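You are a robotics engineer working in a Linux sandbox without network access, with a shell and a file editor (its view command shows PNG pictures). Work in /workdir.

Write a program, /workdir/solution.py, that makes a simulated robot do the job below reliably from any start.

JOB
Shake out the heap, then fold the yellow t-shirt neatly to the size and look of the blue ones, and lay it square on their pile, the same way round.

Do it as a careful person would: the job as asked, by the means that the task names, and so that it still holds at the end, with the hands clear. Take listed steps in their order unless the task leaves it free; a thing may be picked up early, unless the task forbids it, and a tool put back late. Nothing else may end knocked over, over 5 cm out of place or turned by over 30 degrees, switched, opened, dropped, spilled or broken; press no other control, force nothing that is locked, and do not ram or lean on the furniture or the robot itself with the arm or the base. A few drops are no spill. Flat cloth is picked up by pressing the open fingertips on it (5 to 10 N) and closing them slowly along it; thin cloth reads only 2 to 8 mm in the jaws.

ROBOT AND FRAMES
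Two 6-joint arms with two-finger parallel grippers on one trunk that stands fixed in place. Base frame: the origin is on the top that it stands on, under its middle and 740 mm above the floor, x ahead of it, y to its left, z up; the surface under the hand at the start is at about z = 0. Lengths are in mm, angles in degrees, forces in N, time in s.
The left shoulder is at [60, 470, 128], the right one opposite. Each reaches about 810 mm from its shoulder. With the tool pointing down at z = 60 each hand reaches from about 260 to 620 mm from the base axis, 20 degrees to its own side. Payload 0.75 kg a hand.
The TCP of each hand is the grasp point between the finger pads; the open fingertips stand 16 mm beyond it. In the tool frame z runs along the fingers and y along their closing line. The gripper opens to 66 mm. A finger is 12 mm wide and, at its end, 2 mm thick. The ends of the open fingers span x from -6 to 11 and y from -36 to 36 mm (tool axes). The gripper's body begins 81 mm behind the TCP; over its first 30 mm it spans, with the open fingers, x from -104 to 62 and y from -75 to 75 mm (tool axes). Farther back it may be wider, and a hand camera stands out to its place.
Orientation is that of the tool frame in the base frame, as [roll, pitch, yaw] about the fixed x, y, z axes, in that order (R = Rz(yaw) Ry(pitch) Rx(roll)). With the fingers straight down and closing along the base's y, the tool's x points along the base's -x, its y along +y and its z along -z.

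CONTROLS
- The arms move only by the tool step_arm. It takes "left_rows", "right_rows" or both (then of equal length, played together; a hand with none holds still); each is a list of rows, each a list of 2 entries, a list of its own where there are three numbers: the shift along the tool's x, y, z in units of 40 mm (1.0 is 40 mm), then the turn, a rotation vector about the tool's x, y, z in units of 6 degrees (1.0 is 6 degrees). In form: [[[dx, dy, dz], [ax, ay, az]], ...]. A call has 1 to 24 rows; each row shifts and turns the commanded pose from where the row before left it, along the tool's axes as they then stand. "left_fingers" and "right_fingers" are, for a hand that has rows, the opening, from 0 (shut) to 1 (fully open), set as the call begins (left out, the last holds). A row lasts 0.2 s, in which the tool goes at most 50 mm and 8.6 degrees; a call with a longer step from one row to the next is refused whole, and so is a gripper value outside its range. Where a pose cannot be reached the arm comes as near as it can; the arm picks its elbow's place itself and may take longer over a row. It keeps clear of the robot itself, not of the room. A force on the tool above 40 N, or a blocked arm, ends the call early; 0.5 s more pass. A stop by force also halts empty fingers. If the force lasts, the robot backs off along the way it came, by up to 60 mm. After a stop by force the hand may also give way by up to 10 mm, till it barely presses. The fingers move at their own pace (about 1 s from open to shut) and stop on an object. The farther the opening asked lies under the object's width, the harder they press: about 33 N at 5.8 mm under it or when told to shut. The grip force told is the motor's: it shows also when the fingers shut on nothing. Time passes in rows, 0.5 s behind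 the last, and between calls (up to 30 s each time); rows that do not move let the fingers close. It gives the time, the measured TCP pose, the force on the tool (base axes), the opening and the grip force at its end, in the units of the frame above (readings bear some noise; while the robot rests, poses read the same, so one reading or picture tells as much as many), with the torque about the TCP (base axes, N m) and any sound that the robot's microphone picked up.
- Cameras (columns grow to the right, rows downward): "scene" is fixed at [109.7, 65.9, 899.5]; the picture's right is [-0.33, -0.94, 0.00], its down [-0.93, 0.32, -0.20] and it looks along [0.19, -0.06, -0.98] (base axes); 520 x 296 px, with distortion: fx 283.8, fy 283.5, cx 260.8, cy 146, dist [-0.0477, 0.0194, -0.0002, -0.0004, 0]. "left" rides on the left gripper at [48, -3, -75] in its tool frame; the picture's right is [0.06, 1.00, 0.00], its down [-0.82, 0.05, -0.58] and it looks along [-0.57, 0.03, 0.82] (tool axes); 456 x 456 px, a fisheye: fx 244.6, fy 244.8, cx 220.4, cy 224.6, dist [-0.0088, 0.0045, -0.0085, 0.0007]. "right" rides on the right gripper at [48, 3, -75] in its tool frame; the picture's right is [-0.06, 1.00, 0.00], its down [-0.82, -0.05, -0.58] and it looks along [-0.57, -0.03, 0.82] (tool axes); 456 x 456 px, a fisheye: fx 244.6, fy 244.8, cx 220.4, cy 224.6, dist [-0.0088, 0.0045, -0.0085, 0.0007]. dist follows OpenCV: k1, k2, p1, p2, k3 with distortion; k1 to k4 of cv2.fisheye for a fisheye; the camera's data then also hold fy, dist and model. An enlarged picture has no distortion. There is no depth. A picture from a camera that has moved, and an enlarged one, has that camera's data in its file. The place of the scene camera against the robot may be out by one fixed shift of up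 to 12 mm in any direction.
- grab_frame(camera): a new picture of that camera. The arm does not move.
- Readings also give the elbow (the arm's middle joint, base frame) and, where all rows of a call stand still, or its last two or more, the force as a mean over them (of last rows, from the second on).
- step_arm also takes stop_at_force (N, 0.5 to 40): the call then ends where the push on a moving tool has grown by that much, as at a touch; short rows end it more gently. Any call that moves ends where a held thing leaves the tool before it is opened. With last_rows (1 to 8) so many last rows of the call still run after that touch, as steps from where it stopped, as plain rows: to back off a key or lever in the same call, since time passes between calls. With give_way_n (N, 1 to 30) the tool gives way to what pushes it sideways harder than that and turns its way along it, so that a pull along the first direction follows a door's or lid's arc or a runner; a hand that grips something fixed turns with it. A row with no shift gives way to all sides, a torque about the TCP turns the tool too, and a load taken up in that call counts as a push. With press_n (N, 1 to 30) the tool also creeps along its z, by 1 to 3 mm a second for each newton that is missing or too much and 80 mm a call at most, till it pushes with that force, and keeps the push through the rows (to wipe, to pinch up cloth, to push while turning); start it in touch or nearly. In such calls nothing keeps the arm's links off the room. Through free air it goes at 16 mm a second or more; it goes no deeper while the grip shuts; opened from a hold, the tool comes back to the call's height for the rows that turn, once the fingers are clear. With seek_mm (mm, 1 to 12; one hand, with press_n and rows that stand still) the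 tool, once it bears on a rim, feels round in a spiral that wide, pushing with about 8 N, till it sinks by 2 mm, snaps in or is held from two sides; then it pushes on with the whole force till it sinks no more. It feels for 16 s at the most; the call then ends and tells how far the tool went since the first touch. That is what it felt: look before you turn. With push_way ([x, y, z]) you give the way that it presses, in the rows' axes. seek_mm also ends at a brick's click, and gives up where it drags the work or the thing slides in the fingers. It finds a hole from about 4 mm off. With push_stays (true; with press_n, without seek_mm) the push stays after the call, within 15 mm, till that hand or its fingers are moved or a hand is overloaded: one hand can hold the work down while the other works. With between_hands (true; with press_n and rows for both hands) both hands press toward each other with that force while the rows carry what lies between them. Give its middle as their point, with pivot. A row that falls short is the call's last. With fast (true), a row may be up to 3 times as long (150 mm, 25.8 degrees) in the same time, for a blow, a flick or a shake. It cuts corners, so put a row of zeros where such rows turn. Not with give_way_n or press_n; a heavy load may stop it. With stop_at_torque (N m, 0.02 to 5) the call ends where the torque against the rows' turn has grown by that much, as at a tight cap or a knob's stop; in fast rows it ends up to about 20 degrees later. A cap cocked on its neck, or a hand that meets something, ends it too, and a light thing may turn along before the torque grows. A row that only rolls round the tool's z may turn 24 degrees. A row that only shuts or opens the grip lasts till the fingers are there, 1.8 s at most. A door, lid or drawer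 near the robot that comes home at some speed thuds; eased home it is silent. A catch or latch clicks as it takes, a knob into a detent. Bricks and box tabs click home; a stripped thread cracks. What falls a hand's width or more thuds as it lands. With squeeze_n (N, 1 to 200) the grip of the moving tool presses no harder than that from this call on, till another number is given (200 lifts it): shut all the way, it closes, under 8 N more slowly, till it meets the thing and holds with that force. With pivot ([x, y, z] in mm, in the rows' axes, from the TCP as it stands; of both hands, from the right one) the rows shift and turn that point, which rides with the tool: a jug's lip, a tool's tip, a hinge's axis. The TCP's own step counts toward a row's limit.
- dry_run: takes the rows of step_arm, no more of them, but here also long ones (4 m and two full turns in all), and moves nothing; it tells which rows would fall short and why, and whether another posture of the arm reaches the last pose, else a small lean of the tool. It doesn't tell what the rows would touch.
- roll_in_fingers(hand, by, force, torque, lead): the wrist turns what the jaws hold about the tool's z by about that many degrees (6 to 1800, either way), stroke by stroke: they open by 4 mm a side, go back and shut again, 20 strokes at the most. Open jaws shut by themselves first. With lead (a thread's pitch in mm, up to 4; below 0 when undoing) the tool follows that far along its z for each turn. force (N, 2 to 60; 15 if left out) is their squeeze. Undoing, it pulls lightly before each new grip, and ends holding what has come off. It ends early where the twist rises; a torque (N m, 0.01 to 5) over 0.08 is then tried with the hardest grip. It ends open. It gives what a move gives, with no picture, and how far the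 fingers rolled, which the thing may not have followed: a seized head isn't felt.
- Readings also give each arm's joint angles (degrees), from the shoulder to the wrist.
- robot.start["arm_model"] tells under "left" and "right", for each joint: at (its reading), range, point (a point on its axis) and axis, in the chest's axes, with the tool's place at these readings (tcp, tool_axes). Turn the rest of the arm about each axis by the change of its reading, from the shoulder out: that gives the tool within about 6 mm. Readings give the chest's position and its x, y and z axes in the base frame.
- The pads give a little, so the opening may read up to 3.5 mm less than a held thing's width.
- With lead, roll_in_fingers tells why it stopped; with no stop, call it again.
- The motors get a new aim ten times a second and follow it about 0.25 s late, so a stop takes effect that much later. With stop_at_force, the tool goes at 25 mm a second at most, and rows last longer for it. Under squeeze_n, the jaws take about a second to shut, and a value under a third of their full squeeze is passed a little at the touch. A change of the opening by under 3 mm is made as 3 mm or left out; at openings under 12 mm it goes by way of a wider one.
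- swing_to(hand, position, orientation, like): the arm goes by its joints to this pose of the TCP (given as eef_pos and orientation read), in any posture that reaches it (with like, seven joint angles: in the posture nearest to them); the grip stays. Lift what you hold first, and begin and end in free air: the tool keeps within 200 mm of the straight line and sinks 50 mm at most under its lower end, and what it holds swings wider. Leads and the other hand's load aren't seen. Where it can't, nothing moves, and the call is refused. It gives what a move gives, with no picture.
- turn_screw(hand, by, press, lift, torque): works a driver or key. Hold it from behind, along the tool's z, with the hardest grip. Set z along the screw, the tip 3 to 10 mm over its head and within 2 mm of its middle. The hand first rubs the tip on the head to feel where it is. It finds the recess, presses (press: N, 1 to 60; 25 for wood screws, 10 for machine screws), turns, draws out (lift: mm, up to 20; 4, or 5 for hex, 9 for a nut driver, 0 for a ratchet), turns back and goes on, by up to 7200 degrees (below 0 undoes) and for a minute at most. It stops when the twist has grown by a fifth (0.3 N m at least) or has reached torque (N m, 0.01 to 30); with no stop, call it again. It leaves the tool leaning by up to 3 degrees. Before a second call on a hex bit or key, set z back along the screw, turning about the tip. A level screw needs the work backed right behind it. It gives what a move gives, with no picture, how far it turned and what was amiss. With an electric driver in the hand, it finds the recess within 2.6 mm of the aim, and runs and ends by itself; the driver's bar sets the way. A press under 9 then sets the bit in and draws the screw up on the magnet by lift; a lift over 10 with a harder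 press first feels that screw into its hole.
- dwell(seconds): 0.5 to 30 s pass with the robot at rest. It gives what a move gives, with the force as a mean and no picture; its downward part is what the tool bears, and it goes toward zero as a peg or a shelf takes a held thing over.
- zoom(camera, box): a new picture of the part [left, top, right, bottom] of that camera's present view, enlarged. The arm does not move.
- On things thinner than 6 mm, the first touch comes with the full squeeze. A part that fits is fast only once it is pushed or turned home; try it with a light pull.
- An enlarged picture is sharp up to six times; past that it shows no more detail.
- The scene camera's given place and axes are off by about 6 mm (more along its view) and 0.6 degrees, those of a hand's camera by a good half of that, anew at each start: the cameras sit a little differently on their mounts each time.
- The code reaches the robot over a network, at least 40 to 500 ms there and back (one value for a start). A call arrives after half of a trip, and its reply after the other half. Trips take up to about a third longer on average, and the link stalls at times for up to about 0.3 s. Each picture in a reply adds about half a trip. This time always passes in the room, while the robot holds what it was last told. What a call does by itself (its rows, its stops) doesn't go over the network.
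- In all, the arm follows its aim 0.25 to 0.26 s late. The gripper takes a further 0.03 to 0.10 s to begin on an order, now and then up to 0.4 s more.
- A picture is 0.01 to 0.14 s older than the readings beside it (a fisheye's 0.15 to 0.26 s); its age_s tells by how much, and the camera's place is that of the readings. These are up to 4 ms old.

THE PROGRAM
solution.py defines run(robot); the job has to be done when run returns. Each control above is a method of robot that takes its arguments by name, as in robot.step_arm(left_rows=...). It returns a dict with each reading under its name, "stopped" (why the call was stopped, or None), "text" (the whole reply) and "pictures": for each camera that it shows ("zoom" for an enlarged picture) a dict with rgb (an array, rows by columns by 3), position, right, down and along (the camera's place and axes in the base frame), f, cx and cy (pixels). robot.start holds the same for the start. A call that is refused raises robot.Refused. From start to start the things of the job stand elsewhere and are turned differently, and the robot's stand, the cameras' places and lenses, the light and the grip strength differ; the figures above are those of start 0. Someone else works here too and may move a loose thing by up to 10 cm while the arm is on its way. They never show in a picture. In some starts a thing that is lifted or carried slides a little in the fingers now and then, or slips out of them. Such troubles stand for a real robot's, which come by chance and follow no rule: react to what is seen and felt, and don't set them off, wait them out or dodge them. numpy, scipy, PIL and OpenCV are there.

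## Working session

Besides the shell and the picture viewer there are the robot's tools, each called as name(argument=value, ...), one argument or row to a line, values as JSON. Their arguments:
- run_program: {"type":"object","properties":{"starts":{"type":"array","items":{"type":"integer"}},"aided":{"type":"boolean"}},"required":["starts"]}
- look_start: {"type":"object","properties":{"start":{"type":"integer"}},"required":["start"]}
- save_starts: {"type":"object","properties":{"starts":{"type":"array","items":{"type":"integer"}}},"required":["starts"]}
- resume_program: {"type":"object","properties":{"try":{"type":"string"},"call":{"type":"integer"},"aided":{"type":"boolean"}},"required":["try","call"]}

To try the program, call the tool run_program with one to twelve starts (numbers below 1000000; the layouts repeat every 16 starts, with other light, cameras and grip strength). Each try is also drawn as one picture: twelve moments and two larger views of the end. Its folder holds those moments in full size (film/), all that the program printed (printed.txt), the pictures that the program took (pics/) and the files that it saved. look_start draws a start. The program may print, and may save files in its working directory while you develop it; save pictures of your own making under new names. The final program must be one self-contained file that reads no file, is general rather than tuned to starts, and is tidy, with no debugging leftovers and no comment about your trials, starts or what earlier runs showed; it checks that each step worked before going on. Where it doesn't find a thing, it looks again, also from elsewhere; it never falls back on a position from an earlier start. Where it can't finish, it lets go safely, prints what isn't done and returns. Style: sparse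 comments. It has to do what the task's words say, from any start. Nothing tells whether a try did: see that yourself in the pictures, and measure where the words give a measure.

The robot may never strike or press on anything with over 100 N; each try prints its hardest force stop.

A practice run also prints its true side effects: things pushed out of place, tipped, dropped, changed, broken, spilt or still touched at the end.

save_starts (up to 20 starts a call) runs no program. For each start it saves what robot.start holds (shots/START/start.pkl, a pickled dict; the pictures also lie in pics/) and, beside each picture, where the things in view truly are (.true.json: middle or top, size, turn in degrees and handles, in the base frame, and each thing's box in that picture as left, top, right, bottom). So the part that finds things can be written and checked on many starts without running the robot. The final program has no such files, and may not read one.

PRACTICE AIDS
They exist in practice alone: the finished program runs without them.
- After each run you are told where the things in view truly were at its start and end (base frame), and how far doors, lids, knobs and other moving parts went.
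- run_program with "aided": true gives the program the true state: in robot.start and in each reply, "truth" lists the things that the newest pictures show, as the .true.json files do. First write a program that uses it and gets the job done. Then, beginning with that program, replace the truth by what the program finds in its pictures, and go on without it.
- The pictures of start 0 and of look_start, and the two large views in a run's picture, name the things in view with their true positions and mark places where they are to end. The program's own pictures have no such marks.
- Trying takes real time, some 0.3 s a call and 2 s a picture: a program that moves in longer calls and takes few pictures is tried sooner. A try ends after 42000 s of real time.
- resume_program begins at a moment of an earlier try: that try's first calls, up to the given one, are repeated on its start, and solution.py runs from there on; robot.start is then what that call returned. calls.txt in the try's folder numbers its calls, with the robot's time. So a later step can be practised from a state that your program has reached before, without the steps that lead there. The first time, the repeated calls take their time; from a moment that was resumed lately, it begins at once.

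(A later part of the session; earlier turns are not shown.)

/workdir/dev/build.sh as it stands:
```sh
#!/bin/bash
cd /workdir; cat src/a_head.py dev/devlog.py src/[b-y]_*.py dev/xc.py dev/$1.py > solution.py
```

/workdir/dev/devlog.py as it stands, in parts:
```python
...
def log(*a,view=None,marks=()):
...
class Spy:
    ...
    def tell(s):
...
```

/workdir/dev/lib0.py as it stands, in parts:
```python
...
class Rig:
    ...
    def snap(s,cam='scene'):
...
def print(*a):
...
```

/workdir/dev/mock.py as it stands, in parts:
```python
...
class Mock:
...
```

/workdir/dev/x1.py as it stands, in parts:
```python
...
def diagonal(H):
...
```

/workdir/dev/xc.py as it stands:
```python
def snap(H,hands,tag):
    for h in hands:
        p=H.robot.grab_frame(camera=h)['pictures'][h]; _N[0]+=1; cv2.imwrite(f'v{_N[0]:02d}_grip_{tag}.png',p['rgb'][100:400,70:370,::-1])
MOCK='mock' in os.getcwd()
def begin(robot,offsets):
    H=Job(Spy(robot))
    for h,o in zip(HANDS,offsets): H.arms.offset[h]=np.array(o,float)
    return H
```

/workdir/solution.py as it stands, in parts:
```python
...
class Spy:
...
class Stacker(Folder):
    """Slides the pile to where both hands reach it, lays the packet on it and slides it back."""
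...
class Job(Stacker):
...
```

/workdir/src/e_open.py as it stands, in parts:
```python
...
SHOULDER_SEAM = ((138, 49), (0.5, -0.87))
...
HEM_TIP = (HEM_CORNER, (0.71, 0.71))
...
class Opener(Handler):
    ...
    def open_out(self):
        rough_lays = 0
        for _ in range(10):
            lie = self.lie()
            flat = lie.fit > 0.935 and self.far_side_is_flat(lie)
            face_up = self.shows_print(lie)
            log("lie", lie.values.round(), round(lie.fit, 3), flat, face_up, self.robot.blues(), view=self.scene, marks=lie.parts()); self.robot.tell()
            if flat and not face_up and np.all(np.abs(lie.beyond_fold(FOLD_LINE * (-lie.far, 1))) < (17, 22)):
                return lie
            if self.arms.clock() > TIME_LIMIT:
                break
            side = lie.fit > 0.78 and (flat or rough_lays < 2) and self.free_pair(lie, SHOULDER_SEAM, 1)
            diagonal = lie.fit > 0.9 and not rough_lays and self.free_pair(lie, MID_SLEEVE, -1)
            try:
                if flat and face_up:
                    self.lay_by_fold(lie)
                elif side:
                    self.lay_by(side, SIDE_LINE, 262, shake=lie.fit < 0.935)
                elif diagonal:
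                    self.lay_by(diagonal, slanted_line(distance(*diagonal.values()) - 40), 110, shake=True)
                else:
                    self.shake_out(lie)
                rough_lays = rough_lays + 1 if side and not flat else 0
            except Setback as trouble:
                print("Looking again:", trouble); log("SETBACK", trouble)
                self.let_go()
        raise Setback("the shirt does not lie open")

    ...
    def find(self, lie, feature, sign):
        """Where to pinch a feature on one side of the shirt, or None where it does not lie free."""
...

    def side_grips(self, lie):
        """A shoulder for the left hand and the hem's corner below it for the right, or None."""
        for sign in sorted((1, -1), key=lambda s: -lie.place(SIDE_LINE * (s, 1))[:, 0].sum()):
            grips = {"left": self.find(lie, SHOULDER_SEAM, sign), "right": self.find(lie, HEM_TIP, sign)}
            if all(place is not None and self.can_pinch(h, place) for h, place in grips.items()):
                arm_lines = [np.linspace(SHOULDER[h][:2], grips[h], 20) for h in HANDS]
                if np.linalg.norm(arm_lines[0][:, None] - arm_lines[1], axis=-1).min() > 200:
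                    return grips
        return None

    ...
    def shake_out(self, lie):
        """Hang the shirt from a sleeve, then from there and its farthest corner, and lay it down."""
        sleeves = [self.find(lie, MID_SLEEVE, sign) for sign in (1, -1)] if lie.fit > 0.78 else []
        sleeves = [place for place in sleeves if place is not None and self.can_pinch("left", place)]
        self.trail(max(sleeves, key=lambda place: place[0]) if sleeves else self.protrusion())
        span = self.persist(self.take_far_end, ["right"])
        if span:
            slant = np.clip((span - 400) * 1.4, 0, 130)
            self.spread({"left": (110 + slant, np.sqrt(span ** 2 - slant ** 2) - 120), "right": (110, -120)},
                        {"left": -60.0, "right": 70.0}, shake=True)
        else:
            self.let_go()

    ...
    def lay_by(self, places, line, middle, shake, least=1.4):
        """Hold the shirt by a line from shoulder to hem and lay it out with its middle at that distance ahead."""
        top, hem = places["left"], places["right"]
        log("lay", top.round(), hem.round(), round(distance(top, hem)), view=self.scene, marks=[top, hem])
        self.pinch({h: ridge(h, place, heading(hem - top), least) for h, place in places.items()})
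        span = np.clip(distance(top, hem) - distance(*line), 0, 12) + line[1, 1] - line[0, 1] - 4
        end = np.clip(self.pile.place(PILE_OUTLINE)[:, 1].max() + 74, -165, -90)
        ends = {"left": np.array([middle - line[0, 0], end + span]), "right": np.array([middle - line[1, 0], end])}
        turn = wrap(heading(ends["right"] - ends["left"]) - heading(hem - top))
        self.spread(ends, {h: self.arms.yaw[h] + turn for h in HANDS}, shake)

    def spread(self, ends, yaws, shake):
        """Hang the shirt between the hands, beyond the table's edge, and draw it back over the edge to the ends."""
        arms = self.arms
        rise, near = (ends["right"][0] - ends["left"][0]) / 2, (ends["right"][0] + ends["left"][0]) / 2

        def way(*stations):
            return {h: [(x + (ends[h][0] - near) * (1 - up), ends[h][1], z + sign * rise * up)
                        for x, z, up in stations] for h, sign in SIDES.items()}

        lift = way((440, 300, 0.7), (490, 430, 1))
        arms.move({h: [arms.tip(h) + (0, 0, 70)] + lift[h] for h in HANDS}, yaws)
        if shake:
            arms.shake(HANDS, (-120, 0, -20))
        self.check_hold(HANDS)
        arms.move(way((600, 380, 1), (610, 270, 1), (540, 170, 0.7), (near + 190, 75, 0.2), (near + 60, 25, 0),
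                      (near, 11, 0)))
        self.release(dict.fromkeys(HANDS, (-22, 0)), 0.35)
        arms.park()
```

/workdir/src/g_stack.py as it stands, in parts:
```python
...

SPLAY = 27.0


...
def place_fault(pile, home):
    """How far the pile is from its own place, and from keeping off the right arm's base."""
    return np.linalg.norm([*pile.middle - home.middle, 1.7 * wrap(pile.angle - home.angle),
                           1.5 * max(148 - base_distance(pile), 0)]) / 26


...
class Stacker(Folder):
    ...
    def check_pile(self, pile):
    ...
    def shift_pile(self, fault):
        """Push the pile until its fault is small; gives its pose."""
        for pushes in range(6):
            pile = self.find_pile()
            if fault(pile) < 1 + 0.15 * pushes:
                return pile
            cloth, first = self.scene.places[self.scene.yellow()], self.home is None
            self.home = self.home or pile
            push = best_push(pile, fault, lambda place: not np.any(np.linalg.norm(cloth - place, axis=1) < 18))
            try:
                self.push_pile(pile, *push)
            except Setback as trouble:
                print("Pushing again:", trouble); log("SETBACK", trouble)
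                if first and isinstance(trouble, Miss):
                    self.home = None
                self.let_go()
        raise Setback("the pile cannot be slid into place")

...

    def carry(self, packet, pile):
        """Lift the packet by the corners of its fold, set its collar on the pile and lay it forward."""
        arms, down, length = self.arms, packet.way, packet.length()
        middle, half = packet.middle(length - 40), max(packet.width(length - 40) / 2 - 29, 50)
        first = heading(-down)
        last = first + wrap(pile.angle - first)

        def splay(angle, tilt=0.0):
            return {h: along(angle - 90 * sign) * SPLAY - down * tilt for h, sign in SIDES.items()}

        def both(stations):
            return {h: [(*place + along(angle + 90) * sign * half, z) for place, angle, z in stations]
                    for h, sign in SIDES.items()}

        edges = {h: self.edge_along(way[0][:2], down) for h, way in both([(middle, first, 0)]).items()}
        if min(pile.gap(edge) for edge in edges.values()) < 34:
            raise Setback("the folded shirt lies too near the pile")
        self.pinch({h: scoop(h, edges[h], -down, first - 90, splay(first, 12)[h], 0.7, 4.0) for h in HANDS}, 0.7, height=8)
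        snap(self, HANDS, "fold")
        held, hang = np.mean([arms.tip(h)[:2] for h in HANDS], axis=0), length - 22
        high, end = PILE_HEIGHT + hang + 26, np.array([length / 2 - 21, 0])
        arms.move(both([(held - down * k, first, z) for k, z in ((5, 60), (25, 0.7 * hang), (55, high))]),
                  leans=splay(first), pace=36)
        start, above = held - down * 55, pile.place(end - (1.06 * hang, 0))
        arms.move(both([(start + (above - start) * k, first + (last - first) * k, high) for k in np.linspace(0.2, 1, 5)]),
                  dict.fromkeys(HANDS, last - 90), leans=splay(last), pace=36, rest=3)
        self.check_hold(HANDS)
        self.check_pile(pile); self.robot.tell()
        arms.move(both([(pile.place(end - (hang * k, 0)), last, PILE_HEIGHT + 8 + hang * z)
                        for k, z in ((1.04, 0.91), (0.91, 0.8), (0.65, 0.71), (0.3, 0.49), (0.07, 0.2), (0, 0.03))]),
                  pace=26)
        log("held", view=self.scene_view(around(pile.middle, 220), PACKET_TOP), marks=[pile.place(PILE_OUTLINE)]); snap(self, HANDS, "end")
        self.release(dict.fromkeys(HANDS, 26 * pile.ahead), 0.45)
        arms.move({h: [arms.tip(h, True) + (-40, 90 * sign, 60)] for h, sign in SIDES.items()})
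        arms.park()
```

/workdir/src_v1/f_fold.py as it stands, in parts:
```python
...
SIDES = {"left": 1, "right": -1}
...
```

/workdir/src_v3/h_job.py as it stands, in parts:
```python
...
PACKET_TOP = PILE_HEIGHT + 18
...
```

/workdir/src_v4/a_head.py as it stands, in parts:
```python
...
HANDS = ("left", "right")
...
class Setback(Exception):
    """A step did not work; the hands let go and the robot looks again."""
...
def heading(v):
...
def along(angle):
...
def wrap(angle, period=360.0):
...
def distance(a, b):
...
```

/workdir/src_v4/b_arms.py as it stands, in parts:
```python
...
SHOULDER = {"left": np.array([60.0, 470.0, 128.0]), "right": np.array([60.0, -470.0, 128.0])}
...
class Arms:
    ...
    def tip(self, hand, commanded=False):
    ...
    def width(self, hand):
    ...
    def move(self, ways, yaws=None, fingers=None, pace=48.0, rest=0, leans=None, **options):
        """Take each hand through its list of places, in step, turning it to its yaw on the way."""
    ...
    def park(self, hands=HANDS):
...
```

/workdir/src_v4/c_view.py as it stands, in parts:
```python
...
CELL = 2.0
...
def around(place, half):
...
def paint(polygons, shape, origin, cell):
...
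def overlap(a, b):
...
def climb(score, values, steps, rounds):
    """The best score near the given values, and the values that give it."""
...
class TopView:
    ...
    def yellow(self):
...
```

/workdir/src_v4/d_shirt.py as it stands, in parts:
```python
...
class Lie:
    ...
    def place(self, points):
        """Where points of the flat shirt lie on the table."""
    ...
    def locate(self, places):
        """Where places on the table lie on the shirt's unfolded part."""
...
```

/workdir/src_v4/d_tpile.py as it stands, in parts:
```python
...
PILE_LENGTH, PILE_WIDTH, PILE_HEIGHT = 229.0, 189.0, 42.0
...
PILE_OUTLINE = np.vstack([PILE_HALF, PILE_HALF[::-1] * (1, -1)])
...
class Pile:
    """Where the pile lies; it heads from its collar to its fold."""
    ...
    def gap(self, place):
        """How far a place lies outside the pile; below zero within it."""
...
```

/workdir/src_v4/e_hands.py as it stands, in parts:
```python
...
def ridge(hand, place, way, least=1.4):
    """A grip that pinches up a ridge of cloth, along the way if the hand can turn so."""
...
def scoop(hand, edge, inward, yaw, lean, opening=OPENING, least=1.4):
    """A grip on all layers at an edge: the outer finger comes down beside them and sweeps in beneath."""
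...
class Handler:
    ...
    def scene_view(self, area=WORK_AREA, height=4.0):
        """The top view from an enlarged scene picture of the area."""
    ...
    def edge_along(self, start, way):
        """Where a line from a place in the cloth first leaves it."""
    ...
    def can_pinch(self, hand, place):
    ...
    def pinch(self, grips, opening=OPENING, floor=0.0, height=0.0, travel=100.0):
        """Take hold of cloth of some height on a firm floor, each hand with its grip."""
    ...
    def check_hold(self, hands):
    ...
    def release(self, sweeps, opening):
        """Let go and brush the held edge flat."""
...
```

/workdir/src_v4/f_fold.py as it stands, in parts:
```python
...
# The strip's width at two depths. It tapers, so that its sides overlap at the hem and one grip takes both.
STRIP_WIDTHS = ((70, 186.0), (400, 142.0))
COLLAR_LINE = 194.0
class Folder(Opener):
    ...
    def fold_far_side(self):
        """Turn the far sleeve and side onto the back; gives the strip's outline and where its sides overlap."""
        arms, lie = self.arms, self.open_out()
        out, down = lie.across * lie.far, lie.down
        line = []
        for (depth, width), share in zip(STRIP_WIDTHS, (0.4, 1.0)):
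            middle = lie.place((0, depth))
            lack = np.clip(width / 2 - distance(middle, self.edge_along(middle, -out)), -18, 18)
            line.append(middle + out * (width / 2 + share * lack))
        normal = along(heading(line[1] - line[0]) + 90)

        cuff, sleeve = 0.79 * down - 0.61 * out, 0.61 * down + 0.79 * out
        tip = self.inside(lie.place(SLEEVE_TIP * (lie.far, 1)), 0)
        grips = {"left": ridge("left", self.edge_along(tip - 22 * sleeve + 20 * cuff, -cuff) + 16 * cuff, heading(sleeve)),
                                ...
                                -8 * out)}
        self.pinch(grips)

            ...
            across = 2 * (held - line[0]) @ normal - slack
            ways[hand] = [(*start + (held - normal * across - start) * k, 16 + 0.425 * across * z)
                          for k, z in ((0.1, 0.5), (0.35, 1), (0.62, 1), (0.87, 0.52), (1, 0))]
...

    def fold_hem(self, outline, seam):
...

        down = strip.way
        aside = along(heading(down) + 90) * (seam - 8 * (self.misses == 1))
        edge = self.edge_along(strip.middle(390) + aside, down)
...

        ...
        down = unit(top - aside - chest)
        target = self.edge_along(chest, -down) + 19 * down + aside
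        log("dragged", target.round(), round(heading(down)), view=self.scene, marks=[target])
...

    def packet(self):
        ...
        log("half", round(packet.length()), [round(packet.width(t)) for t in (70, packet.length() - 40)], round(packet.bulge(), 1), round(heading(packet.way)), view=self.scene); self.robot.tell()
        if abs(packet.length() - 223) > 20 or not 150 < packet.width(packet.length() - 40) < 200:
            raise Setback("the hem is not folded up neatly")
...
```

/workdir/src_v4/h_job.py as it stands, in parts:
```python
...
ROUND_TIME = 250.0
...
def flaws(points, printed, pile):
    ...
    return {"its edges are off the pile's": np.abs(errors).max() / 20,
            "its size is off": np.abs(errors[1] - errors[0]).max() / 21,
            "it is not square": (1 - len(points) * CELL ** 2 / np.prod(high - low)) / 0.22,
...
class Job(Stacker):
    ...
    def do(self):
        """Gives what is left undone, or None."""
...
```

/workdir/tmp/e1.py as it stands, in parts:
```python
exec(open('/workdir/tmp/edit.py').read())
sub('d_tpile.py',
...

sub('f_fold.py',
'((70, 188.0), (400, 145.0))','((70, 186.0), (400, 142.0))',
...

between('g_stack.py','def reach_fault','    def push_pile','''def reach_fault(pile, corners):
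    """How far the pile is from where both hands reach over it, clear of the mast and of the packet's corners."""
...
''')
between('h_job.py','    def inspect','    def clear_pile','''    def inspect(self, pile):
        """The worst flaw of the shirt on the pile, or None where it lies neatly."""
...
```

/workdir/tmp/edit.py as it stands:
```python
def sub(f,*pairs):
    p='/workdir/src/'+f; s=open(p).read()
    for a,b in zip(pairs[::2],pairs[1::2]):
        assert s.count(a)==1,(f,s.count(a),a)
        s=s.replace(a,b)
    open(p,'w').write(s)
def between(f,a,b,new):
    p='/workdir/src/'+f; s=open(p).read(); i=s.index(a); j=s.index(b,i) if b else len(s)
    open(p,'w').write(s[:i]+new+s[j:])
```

```bash
cd /workdir; python3 - <<'E'
exec(open('/workdir/tmp/edit.py').read())
sub('e_open.py',
'''                    self.lay_by(diagonal, slanted_line(distance(*diagonal.values()) - 40), 110, shake=True)
''','''                    self.pinch_pair(diagonal)
                    self.spread_slanted(min(distance(*diagonal.values()), 445))
''',
'''    def side_grips(self, lie):
        """A shoulder for the left hand and the hem's corner below it for the right, or None."""
''','''    def free_pair(self, lie, feature, hem_side):
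        """The feature for the left hand and the hem's corner on its side (1) or the other (-1) for the right, or None."""
''',
'''            grips = {"left": self.find(lie, SHOULDER_SEAM, sign), "right": self.find(lie, HEM_TIP, sign)}
            if all(place is not None and self.can_pinch(h, place) for h, place in grips.items()):
                arm_lines = [np.linspace(SHOULDER[h][:2], grips[h], 20) for h in HANDS]
                if np.linalg.norm(arm_lines[0][:, None] - arm_lines[1], axis=-1).min() > 200:
                    return grips
''','''            places = {"left": self.find(lie, feature, sign), "right": self.find(lie, HEM_TIP, sign * hem_side)}
            if all(place is not None and self.can_pinch(h, place) for h, place in places.items()):
                arm_lines = [np.linspace(SHOULDER[h][:2], places[h], 20) for h in HANDS]
                if np.linalg.norm(arm_lines[0][:, None] - arm_lines[1], axis=-1).min() > 200:
                    return places
''',
'''            slant = np.clip((span - 400) * 1.4, 0, 130)
            self.spread({"left": (110 + slant, np.sqrt(span ** 2 - slant ** 2) - 120), "right": (110, -120)},
                        {"left": -60.0, "right": 70.0}, shake=True)
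''','''            self.spread_slanted(span)
''',
'''        log("lay", top.round(), hem.round(), round(distance(top, hem)), view=self.scene, marks=[top, hem])
        self.pinch({h: ridge(h, place, heading(hem - top), least) for h, place in places.items()})
''','''        self.pinch_pair(places, least)
''',
'''    def spread(self, ends, yaws, shake):
''','''    def pinch_pair(self, places, least=1.4):
        way = heading(places["right"] - places["left"])
        log("lay", *[p.round() for p in places.values()], round(distance(*places.values())), view=self.scene, marks=places.values())
        self.pinch({h: ridge(h, place, way, least) for h, place in places.items()})

    def spread_slanted(self, span):
        """Shake and lay down the shirt that is held by two opposite corners."""
        slant = np.clip((span - 400) * 1.4, 0, 130)
        self.spread({"left": (110 + slant, np.sqrt(span ** 2 - slant ** 2) - 120), "right": (110, -120)},
                    {"left": -60.0, "right": 70.0}, shake=True)

    def spread(self, ends, yaws, shake):
''')
sub('f_fold.py','(400, 142.0)','(400, 137.0)',
'self.edge_along(middle, -out)), -18, 18)','self.edge_along(middle, -out)), -20, 20)',
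'16 + 0.425 * across * z','20 + 0.41 * across * z',
'(seam - 8 * (self.misses == 1))','seam',
'+ 19 * down + aside','+ 24 * down + aside',
'abs(packet.length() - 223) > 20','abs(packet.length() - 224) > 20')
between('g_stack.py','    def carry(self, packet, pile):',None,'''    def carry(self, packet, pile):
        """Lift the packet by the corners of its fold, set its collar on the pile and lay it forward until it is square."""
        arms, down, length = self.arms, packet.way, packet.length()
        middle, half = packet.middle(length - 40), max(packet.width(length - 40) / 2 - 29, 50)
        angle = heading(-down)
        edges = {h: self.edge_along(middle + along(angle + 90) * sign * half, down) for h, sign in SIDES.items()}
        if min(pile.gap(edge) for edge in edges.values()) < 34:
            raise Setback("the folded shirt lies too near the pile")
        self.pinch({h: scoop(h, edges[h], -down, angle - 90, splay(angle)[h] - 12 * down, 0.7, 4.0) for h in HANDS},
                   0.7, height=8)

        def both(stations):
            return {h: [(*place + along(way + 90) * sign * (half + STRETCH), z) for place, way, z in stations]
                    for h, sign in SIDES.items()}

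        hang, end, aim = length - 22, np.array([length / 2 - 18, 0]), pile
        high = PILE_HEIGHT + hang + 26
        start = np.mean([arms.tip(h)[:2] for h in HANDS], axis=0) - down * 55
        lift = [(start + down * k, angle, z) for k, z in ((50, 60), (30, 0.7 * hang), (0, high))]
        for allowed in (11, 14, np.inf):
            arms.move(both(lift), leans=splay(angle), pace=36)
            above, turn = aim.place(end - (1.06 * hang, 0)), wrap(aim.angle - angle)
            arms.move(both([(start + (above - start) * k, angle + turn * k, high) for k in np.linspace(0.2, 1, 5)]),
                      dict.fromkeys(HANDS, angle + turn - 90), leans=splay(angle + turn), pace=36, rest=3)
            angle += turn
            self.check_hold(HANDS)
            self.check_pile(pile); self.robot.tell()
            arms.move(both([(aim.place(end - (hang * k, 0)), angle, PILE_HEIGHT + 8 + hang * z)
                            for k, z in ((1.04, 0.91), (0.91, 0.8), (0.65, 0.71), (0.3, 0.49), (0.07, 0.2), (0, 0.03))]),
                      pace=26)
            self.check_hold(HANDS)
            landed = self.find_landed(pile)
            if np.abs(pile.locate(landed.place(COLLAR_END)) - COLLAR_END).max() < allowed:
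                break
            start = above
            lift = [(aim.place(end - (hang * k, 0)), angle, high - hang * z) for k, z in ((0.2, 0.65), (0.6, 0.2), (1.06, 0))]
            aim = Pile(*pile.place(landed.locate(aim.middle)), aim.angle + pile.angle - landed.angle)
        snap(self, HANDS, "end")
        self.release(dict.fromkeys(HANDS, 26 * pile.ahead), 0.45)
        arms.move({h: [arms.tip(h, True) + (-40, 90 * sign, 60)] for h, sign in SIDES.items()})
        arms.park()

    def find_landed(self, pile):
        """Where the held shirt lies, judged by its collar half, which the hands do not hide."""
        view = self.scene_view(around(pile.middle, 220), PACKET_TOP)
        known = view.seen & (pile.locate(view.places)[..., 0] < 15)
        cloth = view.yellow() & known

        def score(change):
            outline = Pile(*pile.place(change[:2]), pile.angle + change[2]).place(PILE_OUTLINE + SHIRT_PARALLAX)
            return overlap(paint([outline], known.shape, view.origin, CELL) & known, cloth)

        fit, change = climb(score, (0, 0, 0), (8, 8, 4), 150)
        log("held", round(fit, 3), change.round(), view=view, marks=[pile.place(PILE_OUTLINE)]); self.robot.tell()
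        change = np.clip(change, (-25, -25, -8), (25, 25, 8))
        return Pile(*pile.place(change[:2]), pile.angle + change[2])
''')
sub('g_stack.py','SPLAY = 27.0\n','''SPLAY, STRETCH = 27.0, 6.0
COLLAR_END = np.array([-90.0, 0.0])
SHIRT_PARALLAX = np.array([-1.0, 3.0])


def splay(angle):
    """The leans that keep two hands apart while they hold one edge, side by side across that heading."""
    return {h: along(angle - 90 * sign) * SPLAY for h, sign in SIDES.items()}
''','1.7 * wrap','1.4 * wrap','max(148 -','max(144 -','1 + 0.15 * pushes','1 + 0.12 * pushes')
sub('h_job.py','.max() / 21','.max() / 23')
E
sed -n 1,16p src/g_stack.py; cat dev/mock.py
```

```text
# ---------------------------------------------------------------- stacking

SPLAY, STRETCH = 27.0, 6.0
COLLAR_END = np.array([-90.0, 0.0])
SHIRT_PARALLAX = np.array([-1.0, 3.0])


def splay(angle):
    """The leans that keep two hands apart while they hold one edge, side by side across that heading."""
    return {h: along(angle - 90 * sign) * SPLAY for h, sign in SIDES.items()}


def base_distance(pile):
    return np.linalg.norm(pile.place(PILE_OUTLINE) - SHOULDER["right"][:2], axis=1).min()
import sys,pickle,json,numpy as np,importlib.util,os,time
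from scipy.spatial.transform import Rotation as Rot
src=open('/workdir/dev/lib0.py').read().split('class Rig')[0]; exec(src)
class Mock:
    class Refused(Exception): pass
    def __init__(s,n=0):
        s.start=pickle.load(open(f'/workdir/shots/{n}/start.pkl','rb')); s.r={k:v for k,v in s.start.items() if k!='pictures'}
        s.truth=json.load(open(f'/workdir/shots/{n}/pics/000_scene.true.json'))['things']; s.start['truth']=s.truth; s.r['truth']=s.truth
        s.c={h:(np.array(s.r[h+'_eef_pos'],float),Rot.from_euler('xyz',s.r[h+'_orientation'],degrees=True)) for h in HANDS}; s.t=0; s.n=0
    def step_arm(s,**k):
        s.n+=1; assert s.n<900
        L={len(k[h+'_rows']) for h in HANDS if h+'_rows' in k}; assert len(L)==1 and 1<=min(L)<=24,L
        s.t+=0.7+0.2*min(L); m=3 if k.get('fast') else 1
        for h in HANDS:
            p,R=s.c[h]
            for i,(d,a) in enumerate(k.get(h+'_rows',[])):
                assert np.linalg.norm(d)*40<=50*m and np.linalg.norm(a)*6<=8.6*m,(d,a)
                p=p+R.apply(d)*40; R=R*Rot.from_rotvec(np.array(a)*6,degrees=True); q=joints(h,p,R.as_matrix())
                if not(170<q['D']<600 and q['q2']<68 and -100<q['q6']<122 and abs(q['q7'])<172): print('MOCK unreachable',s.n,h,i,p.round(),{a:round(b) for a,b in q.items()})
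            if 'press_n' in k and h+'_rows' in k and p[2]<45: p=np.array([p[0],p[1],16.])
            s.c[h]=(p,R); s.r[h+'_eef_pos']=p.tolist(); s.r[h+'_orientation']=R.as_euler('xyz',degrees=True).tolist()
            s.r[h+'_force']=[0,0,11 if 'press_n' in k else 0]
            if h+'_fingers' in k: s.r[h+'_grip_width']=max(3.5,66*k[h+'_fingers'])
        s.r['time_s']=round(s.t,1)
        return dict(s.r,stopped=None,text='')
    def dwell(s,seconds): return dict(s.r,stopped=None,text='')
    def grab_frame(s,camera):
        if camera=='scene' and os.environ.get('SCENE'):
            run,k=os.environ['SCENE'].split(':'); r=[r for r in pickle.load(open(run+'/rec.pkl','rb')) if r['n']==int(k)][0]; return dict(pictures={camera:r['pic']},truth=r['truth'],stopped=None)
        return dict(pictures={camera:s.start['pictures'][camera]},truth=s.truth,stopped=None)
    def zoom(s,camera,box):
        if SEQ:
            import glob
            run,st,v=(SEQ.pop(0) if len(SEQ)>1 else SEQ[0]).split(':'); R=pickle.load(open(glob.glob('/workdir/runs/%03d_start%s'%(int(run),st))[0]+'/rec.pkl','rb'))
            r=[r for r in R if r['v']==int(v)-1 and r['name']=='zoom'][-1]; return dict(pictures={'zoom':r['pic']},truth=r['truth'],stopped=None)
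        return dict(pictures={'zoom':s.start['pictures'][camera]},truth=s.truth,stopped=None)
SEQ=sys.argv[2:]
if __name__=='__main__':
    n=int(sys.argv[1]) if len(sys.argv)>1 else 0
    d=f'/workdir/tmp/mock_start{n}'; os.makedirs(d,exist_ok=True); os.chdir(d); open('log.txt','w')
    sp=importlib.util.spec_from_file_location('sol','/workdir/solution.py'); M=importlib.util.module_from_spec(sp); sp.loader.exec_module(M)
    M.register=lambda *a:(np.zeros(2),1.0)
    if hasattr(M,'Stacker'):
        T=[t for t in json.load(open(f'/workdir/shots/{n}/pics/000_scene.true.json'))['things'] if 'blue' in t['name']]; T=max(T,key=lambda t:t['centre'][2]); P=[M.Pile(*T['centre'][:2],T['yaw']-90)]
        def fp(s,covered=False): s.pile=P[0]; return P[0]
        pp=M.Stacker.push_pile
        def push(s,pile,*a): pp(s,pile,*a); P[0]=pile.pushed(*a)
        M.Stacker.find_pile=fp; M.Stacker.push_pile=push; M.Stacker.check_pile=lambda *a:0
    r=Mock(n); t=time.time(); M.run(r); print('mock done',r.n,'calls',round(r.t),'s; cpu',round(time.time()-t,1))
```

```bash
cd /workdir; python3 - <<'E'
exec(open('/workdir/tmp/edit.py').read())
between('g_stack.py','    def carry(self, packet, pile):','    def find_landed','''    def carry(self, packet, pile):
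        """Lift the packet by its fold, set its collar on the pile and lay it forward, anew where it lands askew."""
        arms, down, length = self.arms, packet.way, packet.length()
        half = self.pinch_fold(packet, pile) + STRETCH
        hang, end, aim = length - 22, length / 2 - 18, pile
        high = PILE_HEIGHT + hang + 26
        held = np.mean([arms.tip(h)[:2] for h in HANDS], axis=0)
        lift = [(*held - down * k, z, heading(-down)) for k, z in ((5, 60), (25, 0.7 * hang), (55, high))]

        def station(back, z):
            return (*aim.place((end - hang * back, 0)), z, aim.angle)

        for allowed in (11, 14, np.inf):
            self.move_edge(half, lift, pace=36)
            self.move_edge(half, np.linspace(lift[-1], station(1.06, high), 6)[1:], pace=36, rest=3)
            self.check_pile(pile); self.robot.tell()
            self.move_edge(half, [station(back, PILE_HEIGHT + 8 + hang * up) for back, up in LAYING_ARC], pace=26)
            landed = self.find_landed(pile)
            if np.abs(pile.locate(landed.place(COLLAR_END)) - COLLAR_END).max() < allowed:
                break
            lift = [station(back, high - hang * below) for back, below in ((0.2, 0.65), (0.6, 0.2), (1.06, 0))]
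            aim = Pile(*pile.place(landed.locate(aim.middle)), aim.angle + pile.angle - landed.angle)
        snap(self, HANDS, "end")
        self.release(dict.fromkeys(HANDS, 26 * pile.ahead), 0.45)
        arms.move({h: [arms.tip(h, True) + (-40, 90 * sign, 60)] for h, sign in SIDES.items()})
        arms.park()

    def pinch_fold(self, packet, pile):
        """Take the packet near both corners of its fold; gives half the span between the hands."""
        down, depth, angle = packet.way, packet.length() - 40, heading(-packet.way)
        half = max(packet.width(depth) / 2 - 29, 50)
        edges = {h: self.edge_along(packet.middle(depth) + along(angle + 90) * sign * half, down)
                 for h, sign in SIDES.items()}
        if min(pile.gap(edge) for edge in edges.values()) < 34:
            raise Setback("the folded shirt lies too near the pile")
        grips = {h: scoop(h, edges[h], -down, angle - 90, splay(angle)[h] - 12 * down, 0.7, 4.0) for h in HANDS}
        self.pinch(grips, 0.7, height=8)
        return half

    def move_edge(self, half, stations, **options):
        """Carry the edge between the hands through stations: its middle's place and the heading across it."""
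        ways = {h: [(*(x, y) + along(angle + 90) * sign * half, z) for x, y, z, angle in stations]
                for h, sign in SIDES.items()}
        last = stations[-1][3]
        self.arms.move(ways, dict.fromkeys(HANDS, last - 90), leans=splay(last), **options)
        self.check_hold(HANDS)

''')
sub('g_stack.py','COLLAR_END = np','''# The hands' way from where the packet hangs to where it lies, as (back, up) in shares of its length.
LAYING_ARC = ((1.04, 0.91), (0.91, 0.8), (0.65, 0.71), (0.3, 0.49), (0.07, 0.2), (0, 0.03))
COLLAR_END = np''')
E
bash dev/build.sh x16; python3 dev/mock.py 12 14:12:1 14:12:3 37:61:7 14:12:7 14:12:10 30:0:14 30:0:17 30:0:17 30:0:17 30:0:19 30:0:20 30:0:22 30:0:20 30:0:20 30:0:22 30:0:20 30:0:20 30:0:22 30:0:20 37:58:29 37:58:29 37:58:29 30:0:28; cut -c1-200 tmp/mock_start12/log.txt | grep -v truth | tail -62
```

```text
Gripping again: the right hand has not got all the cloth
Gripping again: the right hand has not got all the cloth
Gripping again: the left hand has not got all the cloth
Gripping again: the left hand has not got all the cloth
END the shirt is not folded and stacked: it has not landed on the pile
mock done 125 calls 294 s; cpu 4.0
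push 90 174 37
  [109 t=196.4 +0] 18r  R[ 299 -530  114] F[0 0 0] w66.0 g0.0 
  [110 t=198.5 +0] 7r  R[ 299 -530   22] F[0 0 0] w66.0 g0.0 
  [111 t=202.4 +0] 16r  R[ 381 -286   20] F[0 0 0] w66.0 g0.0 
  [112 t=203.9 +0] 4r  R[ 392 -319  154] F[0 0 0] w66.0 g0.0 
  [113 t=207.2 +0] 13r  R[ 270 -500  226] F[0 0 0] w66.0 g0.0 
  [114 t=210.3 +0] 12r  R[ 309 -160  366] F[0 0 0] w66.0 g0.0 
  [116 t=213.0 +0] 10r  R[ 270 -500  226] F[0 0 0] w66.0 g0.0 
<v28> bare [0 0] 0 0.0
<v29> half 217 [182, 165] 1.6 -79
  [118 t=216.5 +0] 14r  L[219 -30  56] F[0 0 0] w46.199999999999996 g0.1 R[337   1  56] F[0 0 0] w46.199999999999996 g0.0 
<v30> sight left [206. -29.] [0. 0.] 1.0 [0.  0.  0.1]
<v31> sight right [310.  -1.] [0. 0.] 1.0 [0.  0.  0.2]
  [121 t=217.8 +0] 3r  L[200 -33  27] F[0 0 0] w46.199999999999996 g0.1 R[318  -3  27] F[0 0 0] w46.199999999999996 g0.0 
  [122 t=219.3 +0] 4r P L[200 -33  16] F[ 0  0 11] w46.199999999999996 g0.1 R[318  -3  16] F[ 0  0 11] w46.199999999999996 g0.0 
  [123 t=221.0 +0] 5r P L[195 -11  16] F[ 0  0 11] w3.5 g0.1 R[313  20  16] F[ 0  0 11] w3.5 g0.0 
SETBACK the left hand has not got all the cloth
  [124 t=222.1 +0] 2r  L[195 -11  16] F[0 0 0] w39.6 g0.1 R[313  20  16] F[0 0 0] w39.6 g0.0 
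  [125 t=225.6 +0] 14r  L[270 500 186] F[0 0 0] w39.6 g0.1 R[ 270 -500  226] F[0 0 0] w39.6 g0.0 
<v32> half 217 [182, 165] 2.1 -79
  [127 t=228.7 +0] 12r  R[ 309 -160  366] F[0 0 0] w39.6 g0.0 
  [129 t=231.4 +0] 10r  R[ 270 -500  226] F[0 0 0] w39.6 g0.0 
<v33> bare [0 0] 0 0.0
<v34> half 217 [182, 165] 2.1 -79
  [131 t=234.9 +0] 14r  L[219 -29  56] F[0 0 0] w46.199999999999996 g0.1 R[337   1  56] F[0 0 0] w46.199999999999996 g0.0 
<v35> sight left [206. -29.] [0. 0.] 1.0 [0.  0.  0.1]
<v36> sight right [310.  -0.] [0. 0.] 1.0 [0.  0.  0.2]
  [134 t=236.2 +0] 3r  L[200 -33  27] F[0 0 0] w46.199999999999996 g0.1 R[318  -2  27] F[0 0 0] w46.199999999999996 g0.0 
  [135 t=237.7 +0] 4r P L[200 -33  16] F[ 0  0 11] w46.199999999999996 g0.1 R[318  -2  16] F[ 0  0 11] w46.199999999999996 g0.0 
  [136 t=239.4 +0] 5r P L[195 -10  16] F[ 0  0 11] w3.5 g0.1 R[313  21  16] F[ 0  0 11] w3.5 g0.0 
SETBACK the left hand has not got all the cloth
  [137 t=240.5 +0] 2r  L[195 -10  16] F[0 0 0] w39.6 g0.1 R[313  21  16] F[0 0 0] w39.6 g0.0 
  [138 t=244.0 +0] 14r  L[270 500 186] F[0 0 0] w39.6 g0.1 R[ 270 -500  226] F[0 0 0] w39.6 g0.0 
<v37> half 217 [182, 165] 1.6 -79
  [140 t=247.1 +0] 12r  R[ 309 -160  366] F[0 0 0] w39.6 g0.0 
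  [142 t=249.8 +0] 10r  R[ 270 -500  226] F[0 0 0] w39.6 g0.0 
<v38> bare [0 0] 0 0.0
<v39> half 217 [182, 165] 2.1 -79
  [144 t=253.3 +0] 14r  L[219 -29  56] F[0 0 0] w46.199999999999996 g0.1 R[337   1  56] F[0 0 0] w46.199999999999996 g0.0 
<v40> sight left [206. -29.] [0. 0.] 1.0 [0.  0.  0.1]
<v41> sight right [310.  -0.] [0. 0.] 1.0 [0.  0.  0.2]
  [147 t=254.6 +0] 3r  L[200 -33  27] F[0 0 0] w46.199999999999996 g0.1 R[318  -2  27] F[0 0 0] w46.199999999999996 g0.0 
  [148 t=256.1 +0] 4r P L[200 -33  16] F[ 0  0 11] w46.199999999999996 g0.1 R[318  -2  16] F[ 0  0 11] w46.199999999999996 g0.0 
  [149 t=257.8 +0] 5r P L[195 -10  16] F[ 0  0 11] w3.5 g0.1 R[313  21  16] F[ 0  0 11] w3.5 g0.0 
  [150 t=260.1 +0] 8r  L[177  49 277] F[0 0 0] w3.5 g0.1 R[303  65 276] F[0 0 0] w3.5 g0.0 
  [151 t=264.2 +0] 17r  L[ 190 -165  274] F[0 0 0] w3.5 g0.1 R[ 234 -295  277] F[0 0 0] w3.5 g0.0 
  [152 t=267.3 +0] 12r  L[ 386 -103   70] F[0 0 0] w3.5 g0.1 R[ 429 -230   70] F[0 0 0] w3.5 g0.0 
<v42> held 0.0 [0. 0. 0.]
  [156 t=268.4 +0] 2r  L[ 386 -103   70] F[0 0 0] w29.7 g0.1 R[ 429 -230   70] F[0 0 0] w29.7 g0.0 
  [157 t=269.7 +0] 3r  L[418 -91 117] F[0 0 0] w29.7 g0.1 R[ 461 -219  117] F[0 0 0] w29.7 g0.0 
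  [158 t=271.0 +0] 3r  L[379  -2 177] F[0 0 0] w29.7 g0.1 R[ 421 -309  177] F[0 0 0] w29.7 g0.0 
  [159 t=274.3 +0] 13r  L[270 500 186] F[0 0 0] w29.7 g0.1 R[ 270 -500  226] F[0 0 0] w29.7 g0.0 
  [160 t=277.4 +0] 12r  R[ 309 -160  366] F[0 0 0] w29.7 g0.0 
  [162 t=280.1 +0] 10r  R[ 270 -500  226] F[0 0 0] w29.7 g0.0 
  [163 t=281.2 +0] 2r  L[270 500 186] F[0 0 0] w39.6 g0.1 R[ 270 -500  226] F[0 0 0] w39.6 g0.0 
push 270 174 -37
  [164 t=284.3 +0] 12r  R[297 -33 114] F[0 0 0] w66.0 g0.0 
  [165 t=286.4 +0] 7r  R[297 -33  22] F[0 0 0] w66.0 g0.0 
  [166 t=290.3 +0] 16r  R[ 382 -276   20] F[0 0 0] w66.0 g0.0 
  [167 t=291.8 +0] 4r  R[ 392 -244  154] F[0 0 0] w66.0 g0.0 
  [168 t=293.9 +0] 7r  R[ 270 -500  226] F[0 0 0] w66.0 g0.0 
END the shirt is not folded and stacked: it has not landed on the pile
```

```bash
cd /workdir; cat > tmp/mc.py <<'E'
import sys,os,importlib.util,numpy as np
sys.argv=['x','12']
sys.path.insert(0,'/workdir/dev'); import mock
d='/workdir/tmp/mock_start12'; os.chdir(d); open('log.txt','w')
sp=importlib.util.spec_from_file_location('sol','/workdir/solution.py'); M=importlib.util.module_from_spec(sp); sp.loader.exec_module(M)
M.register=lambda *a:(np.zeros(2),1.0); M.Stacker.check_pile=lambda *a:0
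for st,half,held,pose in ((58,24,29,(252,-172,-1)),(49,26,31,(300,-187,23)),(54,24,29,(302,-192,17)),(61,38,43,(257,-174,0))):
    mock.SEQ[:]=[f'37:{st}:{half}',f'37:{st}:{held}']
    J=M.Job(M.Spy(mock.Mock(12))); J.arms.park(); J.misses=2; J.pile=M.Pile(*pose); J.carry(J.packet(),J.pile)
print(''.join(l for l in open('log.txt') if 'truth' not in l and 'sight' not in l)[:4200])
E
python3 tmp/mc.py
```

```text
MOCK unreachable 5 right 3 [310.  47.  16.] {'D': 601, 'az': 56, 'q2': 65, 'q4': 26, 'q5': 26, 'q6': 97, 'q7': 46}
MOCK unreachable 5 right 4 [310.  47.  16.] {'D': 601, 'az': 56, 'q2': 65, 'q4': 26, 'q5': 26, 'q6': 97, 'q7': 46}
MOCK unreachable 5 right 3 [328.  49.  16.] {'D': 601, 'az': 55, 'q2': 65, 'q4': 26, 'q5': 22, 'q6': 95, 'q7': 46}
MOCK unreachable 5 right 4 [328.  49.  16.] {'D': 601, 'az': 55, 'q2': 65, 'q4': 26, 'q5': 22, 'q6': 95, 'q7': 46}
  [2 t=2.7 +0] 10r  L[270 500 189] F[0 0 0] w66.0 g0.1 R[ 270 -500  229] F[0 0 0] w66.0 g0.0 
<v01> half 216 [178, 159] 0.9 -79
  [4 t=6.2 +0] 14r  L[222   7  59] F[0 0 0] w46.199999999999996 g0.1 R[334  27  59] F[0 0 0] w46.199999999999996 g0.0 
  [7 t=7.5 +0] 3r  L[202   3  30] F[0 0 0] w46.199999999999996 g0.1 R[315  25  30] F[0 0 0] w46.199999999999996 g0.0 
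  [8 t=9.0 +0] 4r P L[202   3  16] F[ 0  0 11] w46.199999999999996 g0.1 R[315  25  16] F[ 0  0 11] w46.199999999999996 g0.0 
  [9 t=10.7 +0] 5r P L[198  26  16] F[ 0  0 11] w3.5 g0.1 R[310  47  16] F[ 0  0 11] w3.5 g0.0 
  [10 t=13.0 +0] 8r  L[181  82 279] F[0 0 0] w3.5 g0.1 R[301  94 276] F[0 0 0] w3.5 g0.0 
  [11 t=17.3 +0] 18r  L[ 138 -106  279] F[0 0 0] w3.5 g0.1 R[ 135 -234  279] F[0 0 0] w3.5 g0.0 
  [12 t=20.4 +0] 12r  L[ 343 -110   73] F[0 0 0] w3.5 g0.1 R[ 341 -237   73] F[0 0 0] w3.5 g0.0 
<v04> held 0.916 [  6. -15.   7.]
  [14 t=22.9 +0] 9r  L[ 138 -106  279] F[0 0 0] w3.5 g0.1 R[ 135 -234  279] F[0 0 0] w3.5 g0.0 
  [15 t=24.6 +0] 5r  L[142 -78 279] F[0 0 0] w3.5 g0.1 R[ 125 -204  279] F[0 0 0] w3.5 g0.0 
  [16 t=27.7 +0] 12r  L[ 346 -105   73] F[0 0 0] w3.5 g0.1 R[ 329 -231   73] F[0 0 0] w3.5 g0.0 
<v05> held 0.916 [  6. -15.   7.]
  [18 t=30.2 +0] 9r  L[142 -78 279] F[0 0 0] w3.5 g0.1 R[ 125 -204  279] F[0 0 0] w3.5 g0.0 
  [19 t=31.9 +0] 5r  L[150 -50 279] F[0 0 0] w3.5 g0.1 R[ 118 -173  279] F[0 0 0] w3.5 g0.0 
  [20 t=35.0 +0] 12r  L[ 349 -100   73] F[0 0 0] w3.5 g0.1 R[ 317 -224   73] F[0 0 0] w3.5 g0.0 
<v06> held 0.916 [  6. -15.   7.]
  [24 t=36.1 +0] 2r  L[ 349 -100   73] F[0 0 0] w29.7 g0.1 R[ 317 -224   73] F[0 0 0] w29.7 g0.0 
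  [25 t=37.4 +0] 3r  L[381 -99 119] F[0 0 0] w29.7 g0.1 R[ 351 -224  120] F[0 0 0] w29.7 g0.0 
  [26 t=38.7 +0] 3r  L[343 -11 180] F[0 0 0] w29.7 g0.1 R[ 311 -314  180] F[0 0 0] w29.7 g0.0 
  [27 t=42.8 +0] 17r  L[270 500 189] F[0 0 0] w29.7 g0.1 R[ 270 -500  229] F[0 0 0] w29.7 g0.0 
  [2 t=2.7 +0] 10r  L[270 500 189] F[0 0 0] w66.0 g0.1 R[ 270 -500  229] F[0 0 0] w66.0 g0.0 
<v09> half 221 [191, 180] 0.8 -79
  [4 t=6.2 +0] 14r  L[219  10  59] F[0 0 0] w46.199999999999996 g0.1 R[351  29  60] F[0 0 0] w46.199999999999996 g0.0 
  [7 t=7.5 +0] 3r  L[199   7  30] F[0 0 0] w46.199999999999996 g0.1 R[332  27  31] F[0 0 0] w46.199999999999996 g0.0 
  [8 t=9.0 +0] 4r P L[199   7  16] F[ 0  0 11] w46.199999999999996 g0.1 R[332  27  16] F[ 0  0 11] w46.199999999999996 g0.0 
  [9 t=10.7 +0] 5r P L[195  29  16] F[ 0  0 11] w3.5 g0.1 R[328  49  16] F[ 0  0 11] w3.5 g0.0 
  [10 t=13.0 +0] 8r  L[179  83 284] F[0 0 0] w3.5 g0.1 R[318  98 282] F[0 0 0] w3.5 g0.0 
  [11 t=17.3 +0] 18r  L[ 161 -161  282] F[0 0 0] w3.5 g0.1 R[ 220 -301  284] F[0 0 0] w3.5 g0.0 
  [12 t=20.6 +0] 13r  L[356 -83  73] F[0 0 0] w3.5 g0.1 R[ 414 -219   73] F[0 0 0] w3.5 g0.0 
<v12> held 0.923 [ 5. 15. -5.]
  [14 t=23.1 +0] 9r  L[ 161 -161  282] F[0 0 0] w3.5 g0.1 R[ 220 -301  284] F[0 0 0] w3.5 g0.0 
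  [15 t=24.8 +0] 5r  L[ 163 -188  280] F[0 0 0] w3.5 g0.1 R[ 233 -324  284] F[0 0 0] w3.5 g0.0 
  [16 t=28.1 +0] 13r  L[350 -94  73] F[0 0 0] w3.5 g0.1 R[ 419 -225   73] F[0 0 0] w3.5 g0.0 
<v13> held 0.923 [ 5. 15. -5.]
  [18 t=30.6 +0] 9r  L[ 163 -188  280] F[0 0 0] w3.5 g0.1 R[ 233 -324  284] F[0 0 0] w3.5 g0.0 
  [19 t=32.3 +0] 5r  L[ 167 -215  279] F[0 0 0] w3.5 g0.1 R[ 248 -345  284] F[0 0 0] w3.5 g0.0 
  [20 t=35.6 +0] 13r  L[ 345 -106   73] F[0 0 0] w3.5 g0.1 R[ 425 -230   73] F[0 0 0] w3.5 g0.0 
<v14> held 0.923 [ 5. 15. -5.]
  [24 t=36.7 +0] 2r  L[ 345 -106   73] F[0 0 0] w29.7 g0.1 R[ 425 -230   73] F[0 0 0] w29.7 g0.0 
  [25 t=38.0 +0] 3r  L[376 -93 120] F[0 0 0] w29.7 g0.1 R[ 456 -217  120] F[0 0 0] w29.7 g0.0 
  [26 t=39.3 +0] 3r  L[336  -3 180] F[0 0 0] w29.7 g0.1 R[ 416 -307  180] F[0 0 0] w29.7 g0.0 
  [27 t=42.4 +0] 12r  L[270 500 189] F[0 0 0] w29.7 g0.1 R[ 270 -500  229] F[0 0 0] w29.7 g0.0 
  [2 t=2.7 +0] 10r  L[270 500 189] F[0 0 0] w66.0 g0.1 R[ 270 -500  229] F[0 0 0] w66.0 g0.0 
<v17> half 221 [182, 163] 2.2 -78
  [4 t=6.2 +0] 14r  L[230 -15  59] F[0 0 0] w46.199999999999996 g0.1 R[344  15  59] F[0 0 0] w46.199999999999996 g0.0 
  [7 t=7.5 +0] 3r  L[210 -19  30] F[0 0 0] w46.199999999999996 g0.1 R[325  12  30] F[0 0 0] w46.1999999999999
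```

```bash
cd /workdir; cp -r src src_v5; cat > dev/x17.py <<'E'
TIME_LIMIT=520.0; ROUND_TIME=220.0
def run(robot):
    undone=Job(Spy(robot)).do(); log("END",undone); print("END",undone)
E
bash dev/build.sh x17
```

```text
(no output)
```

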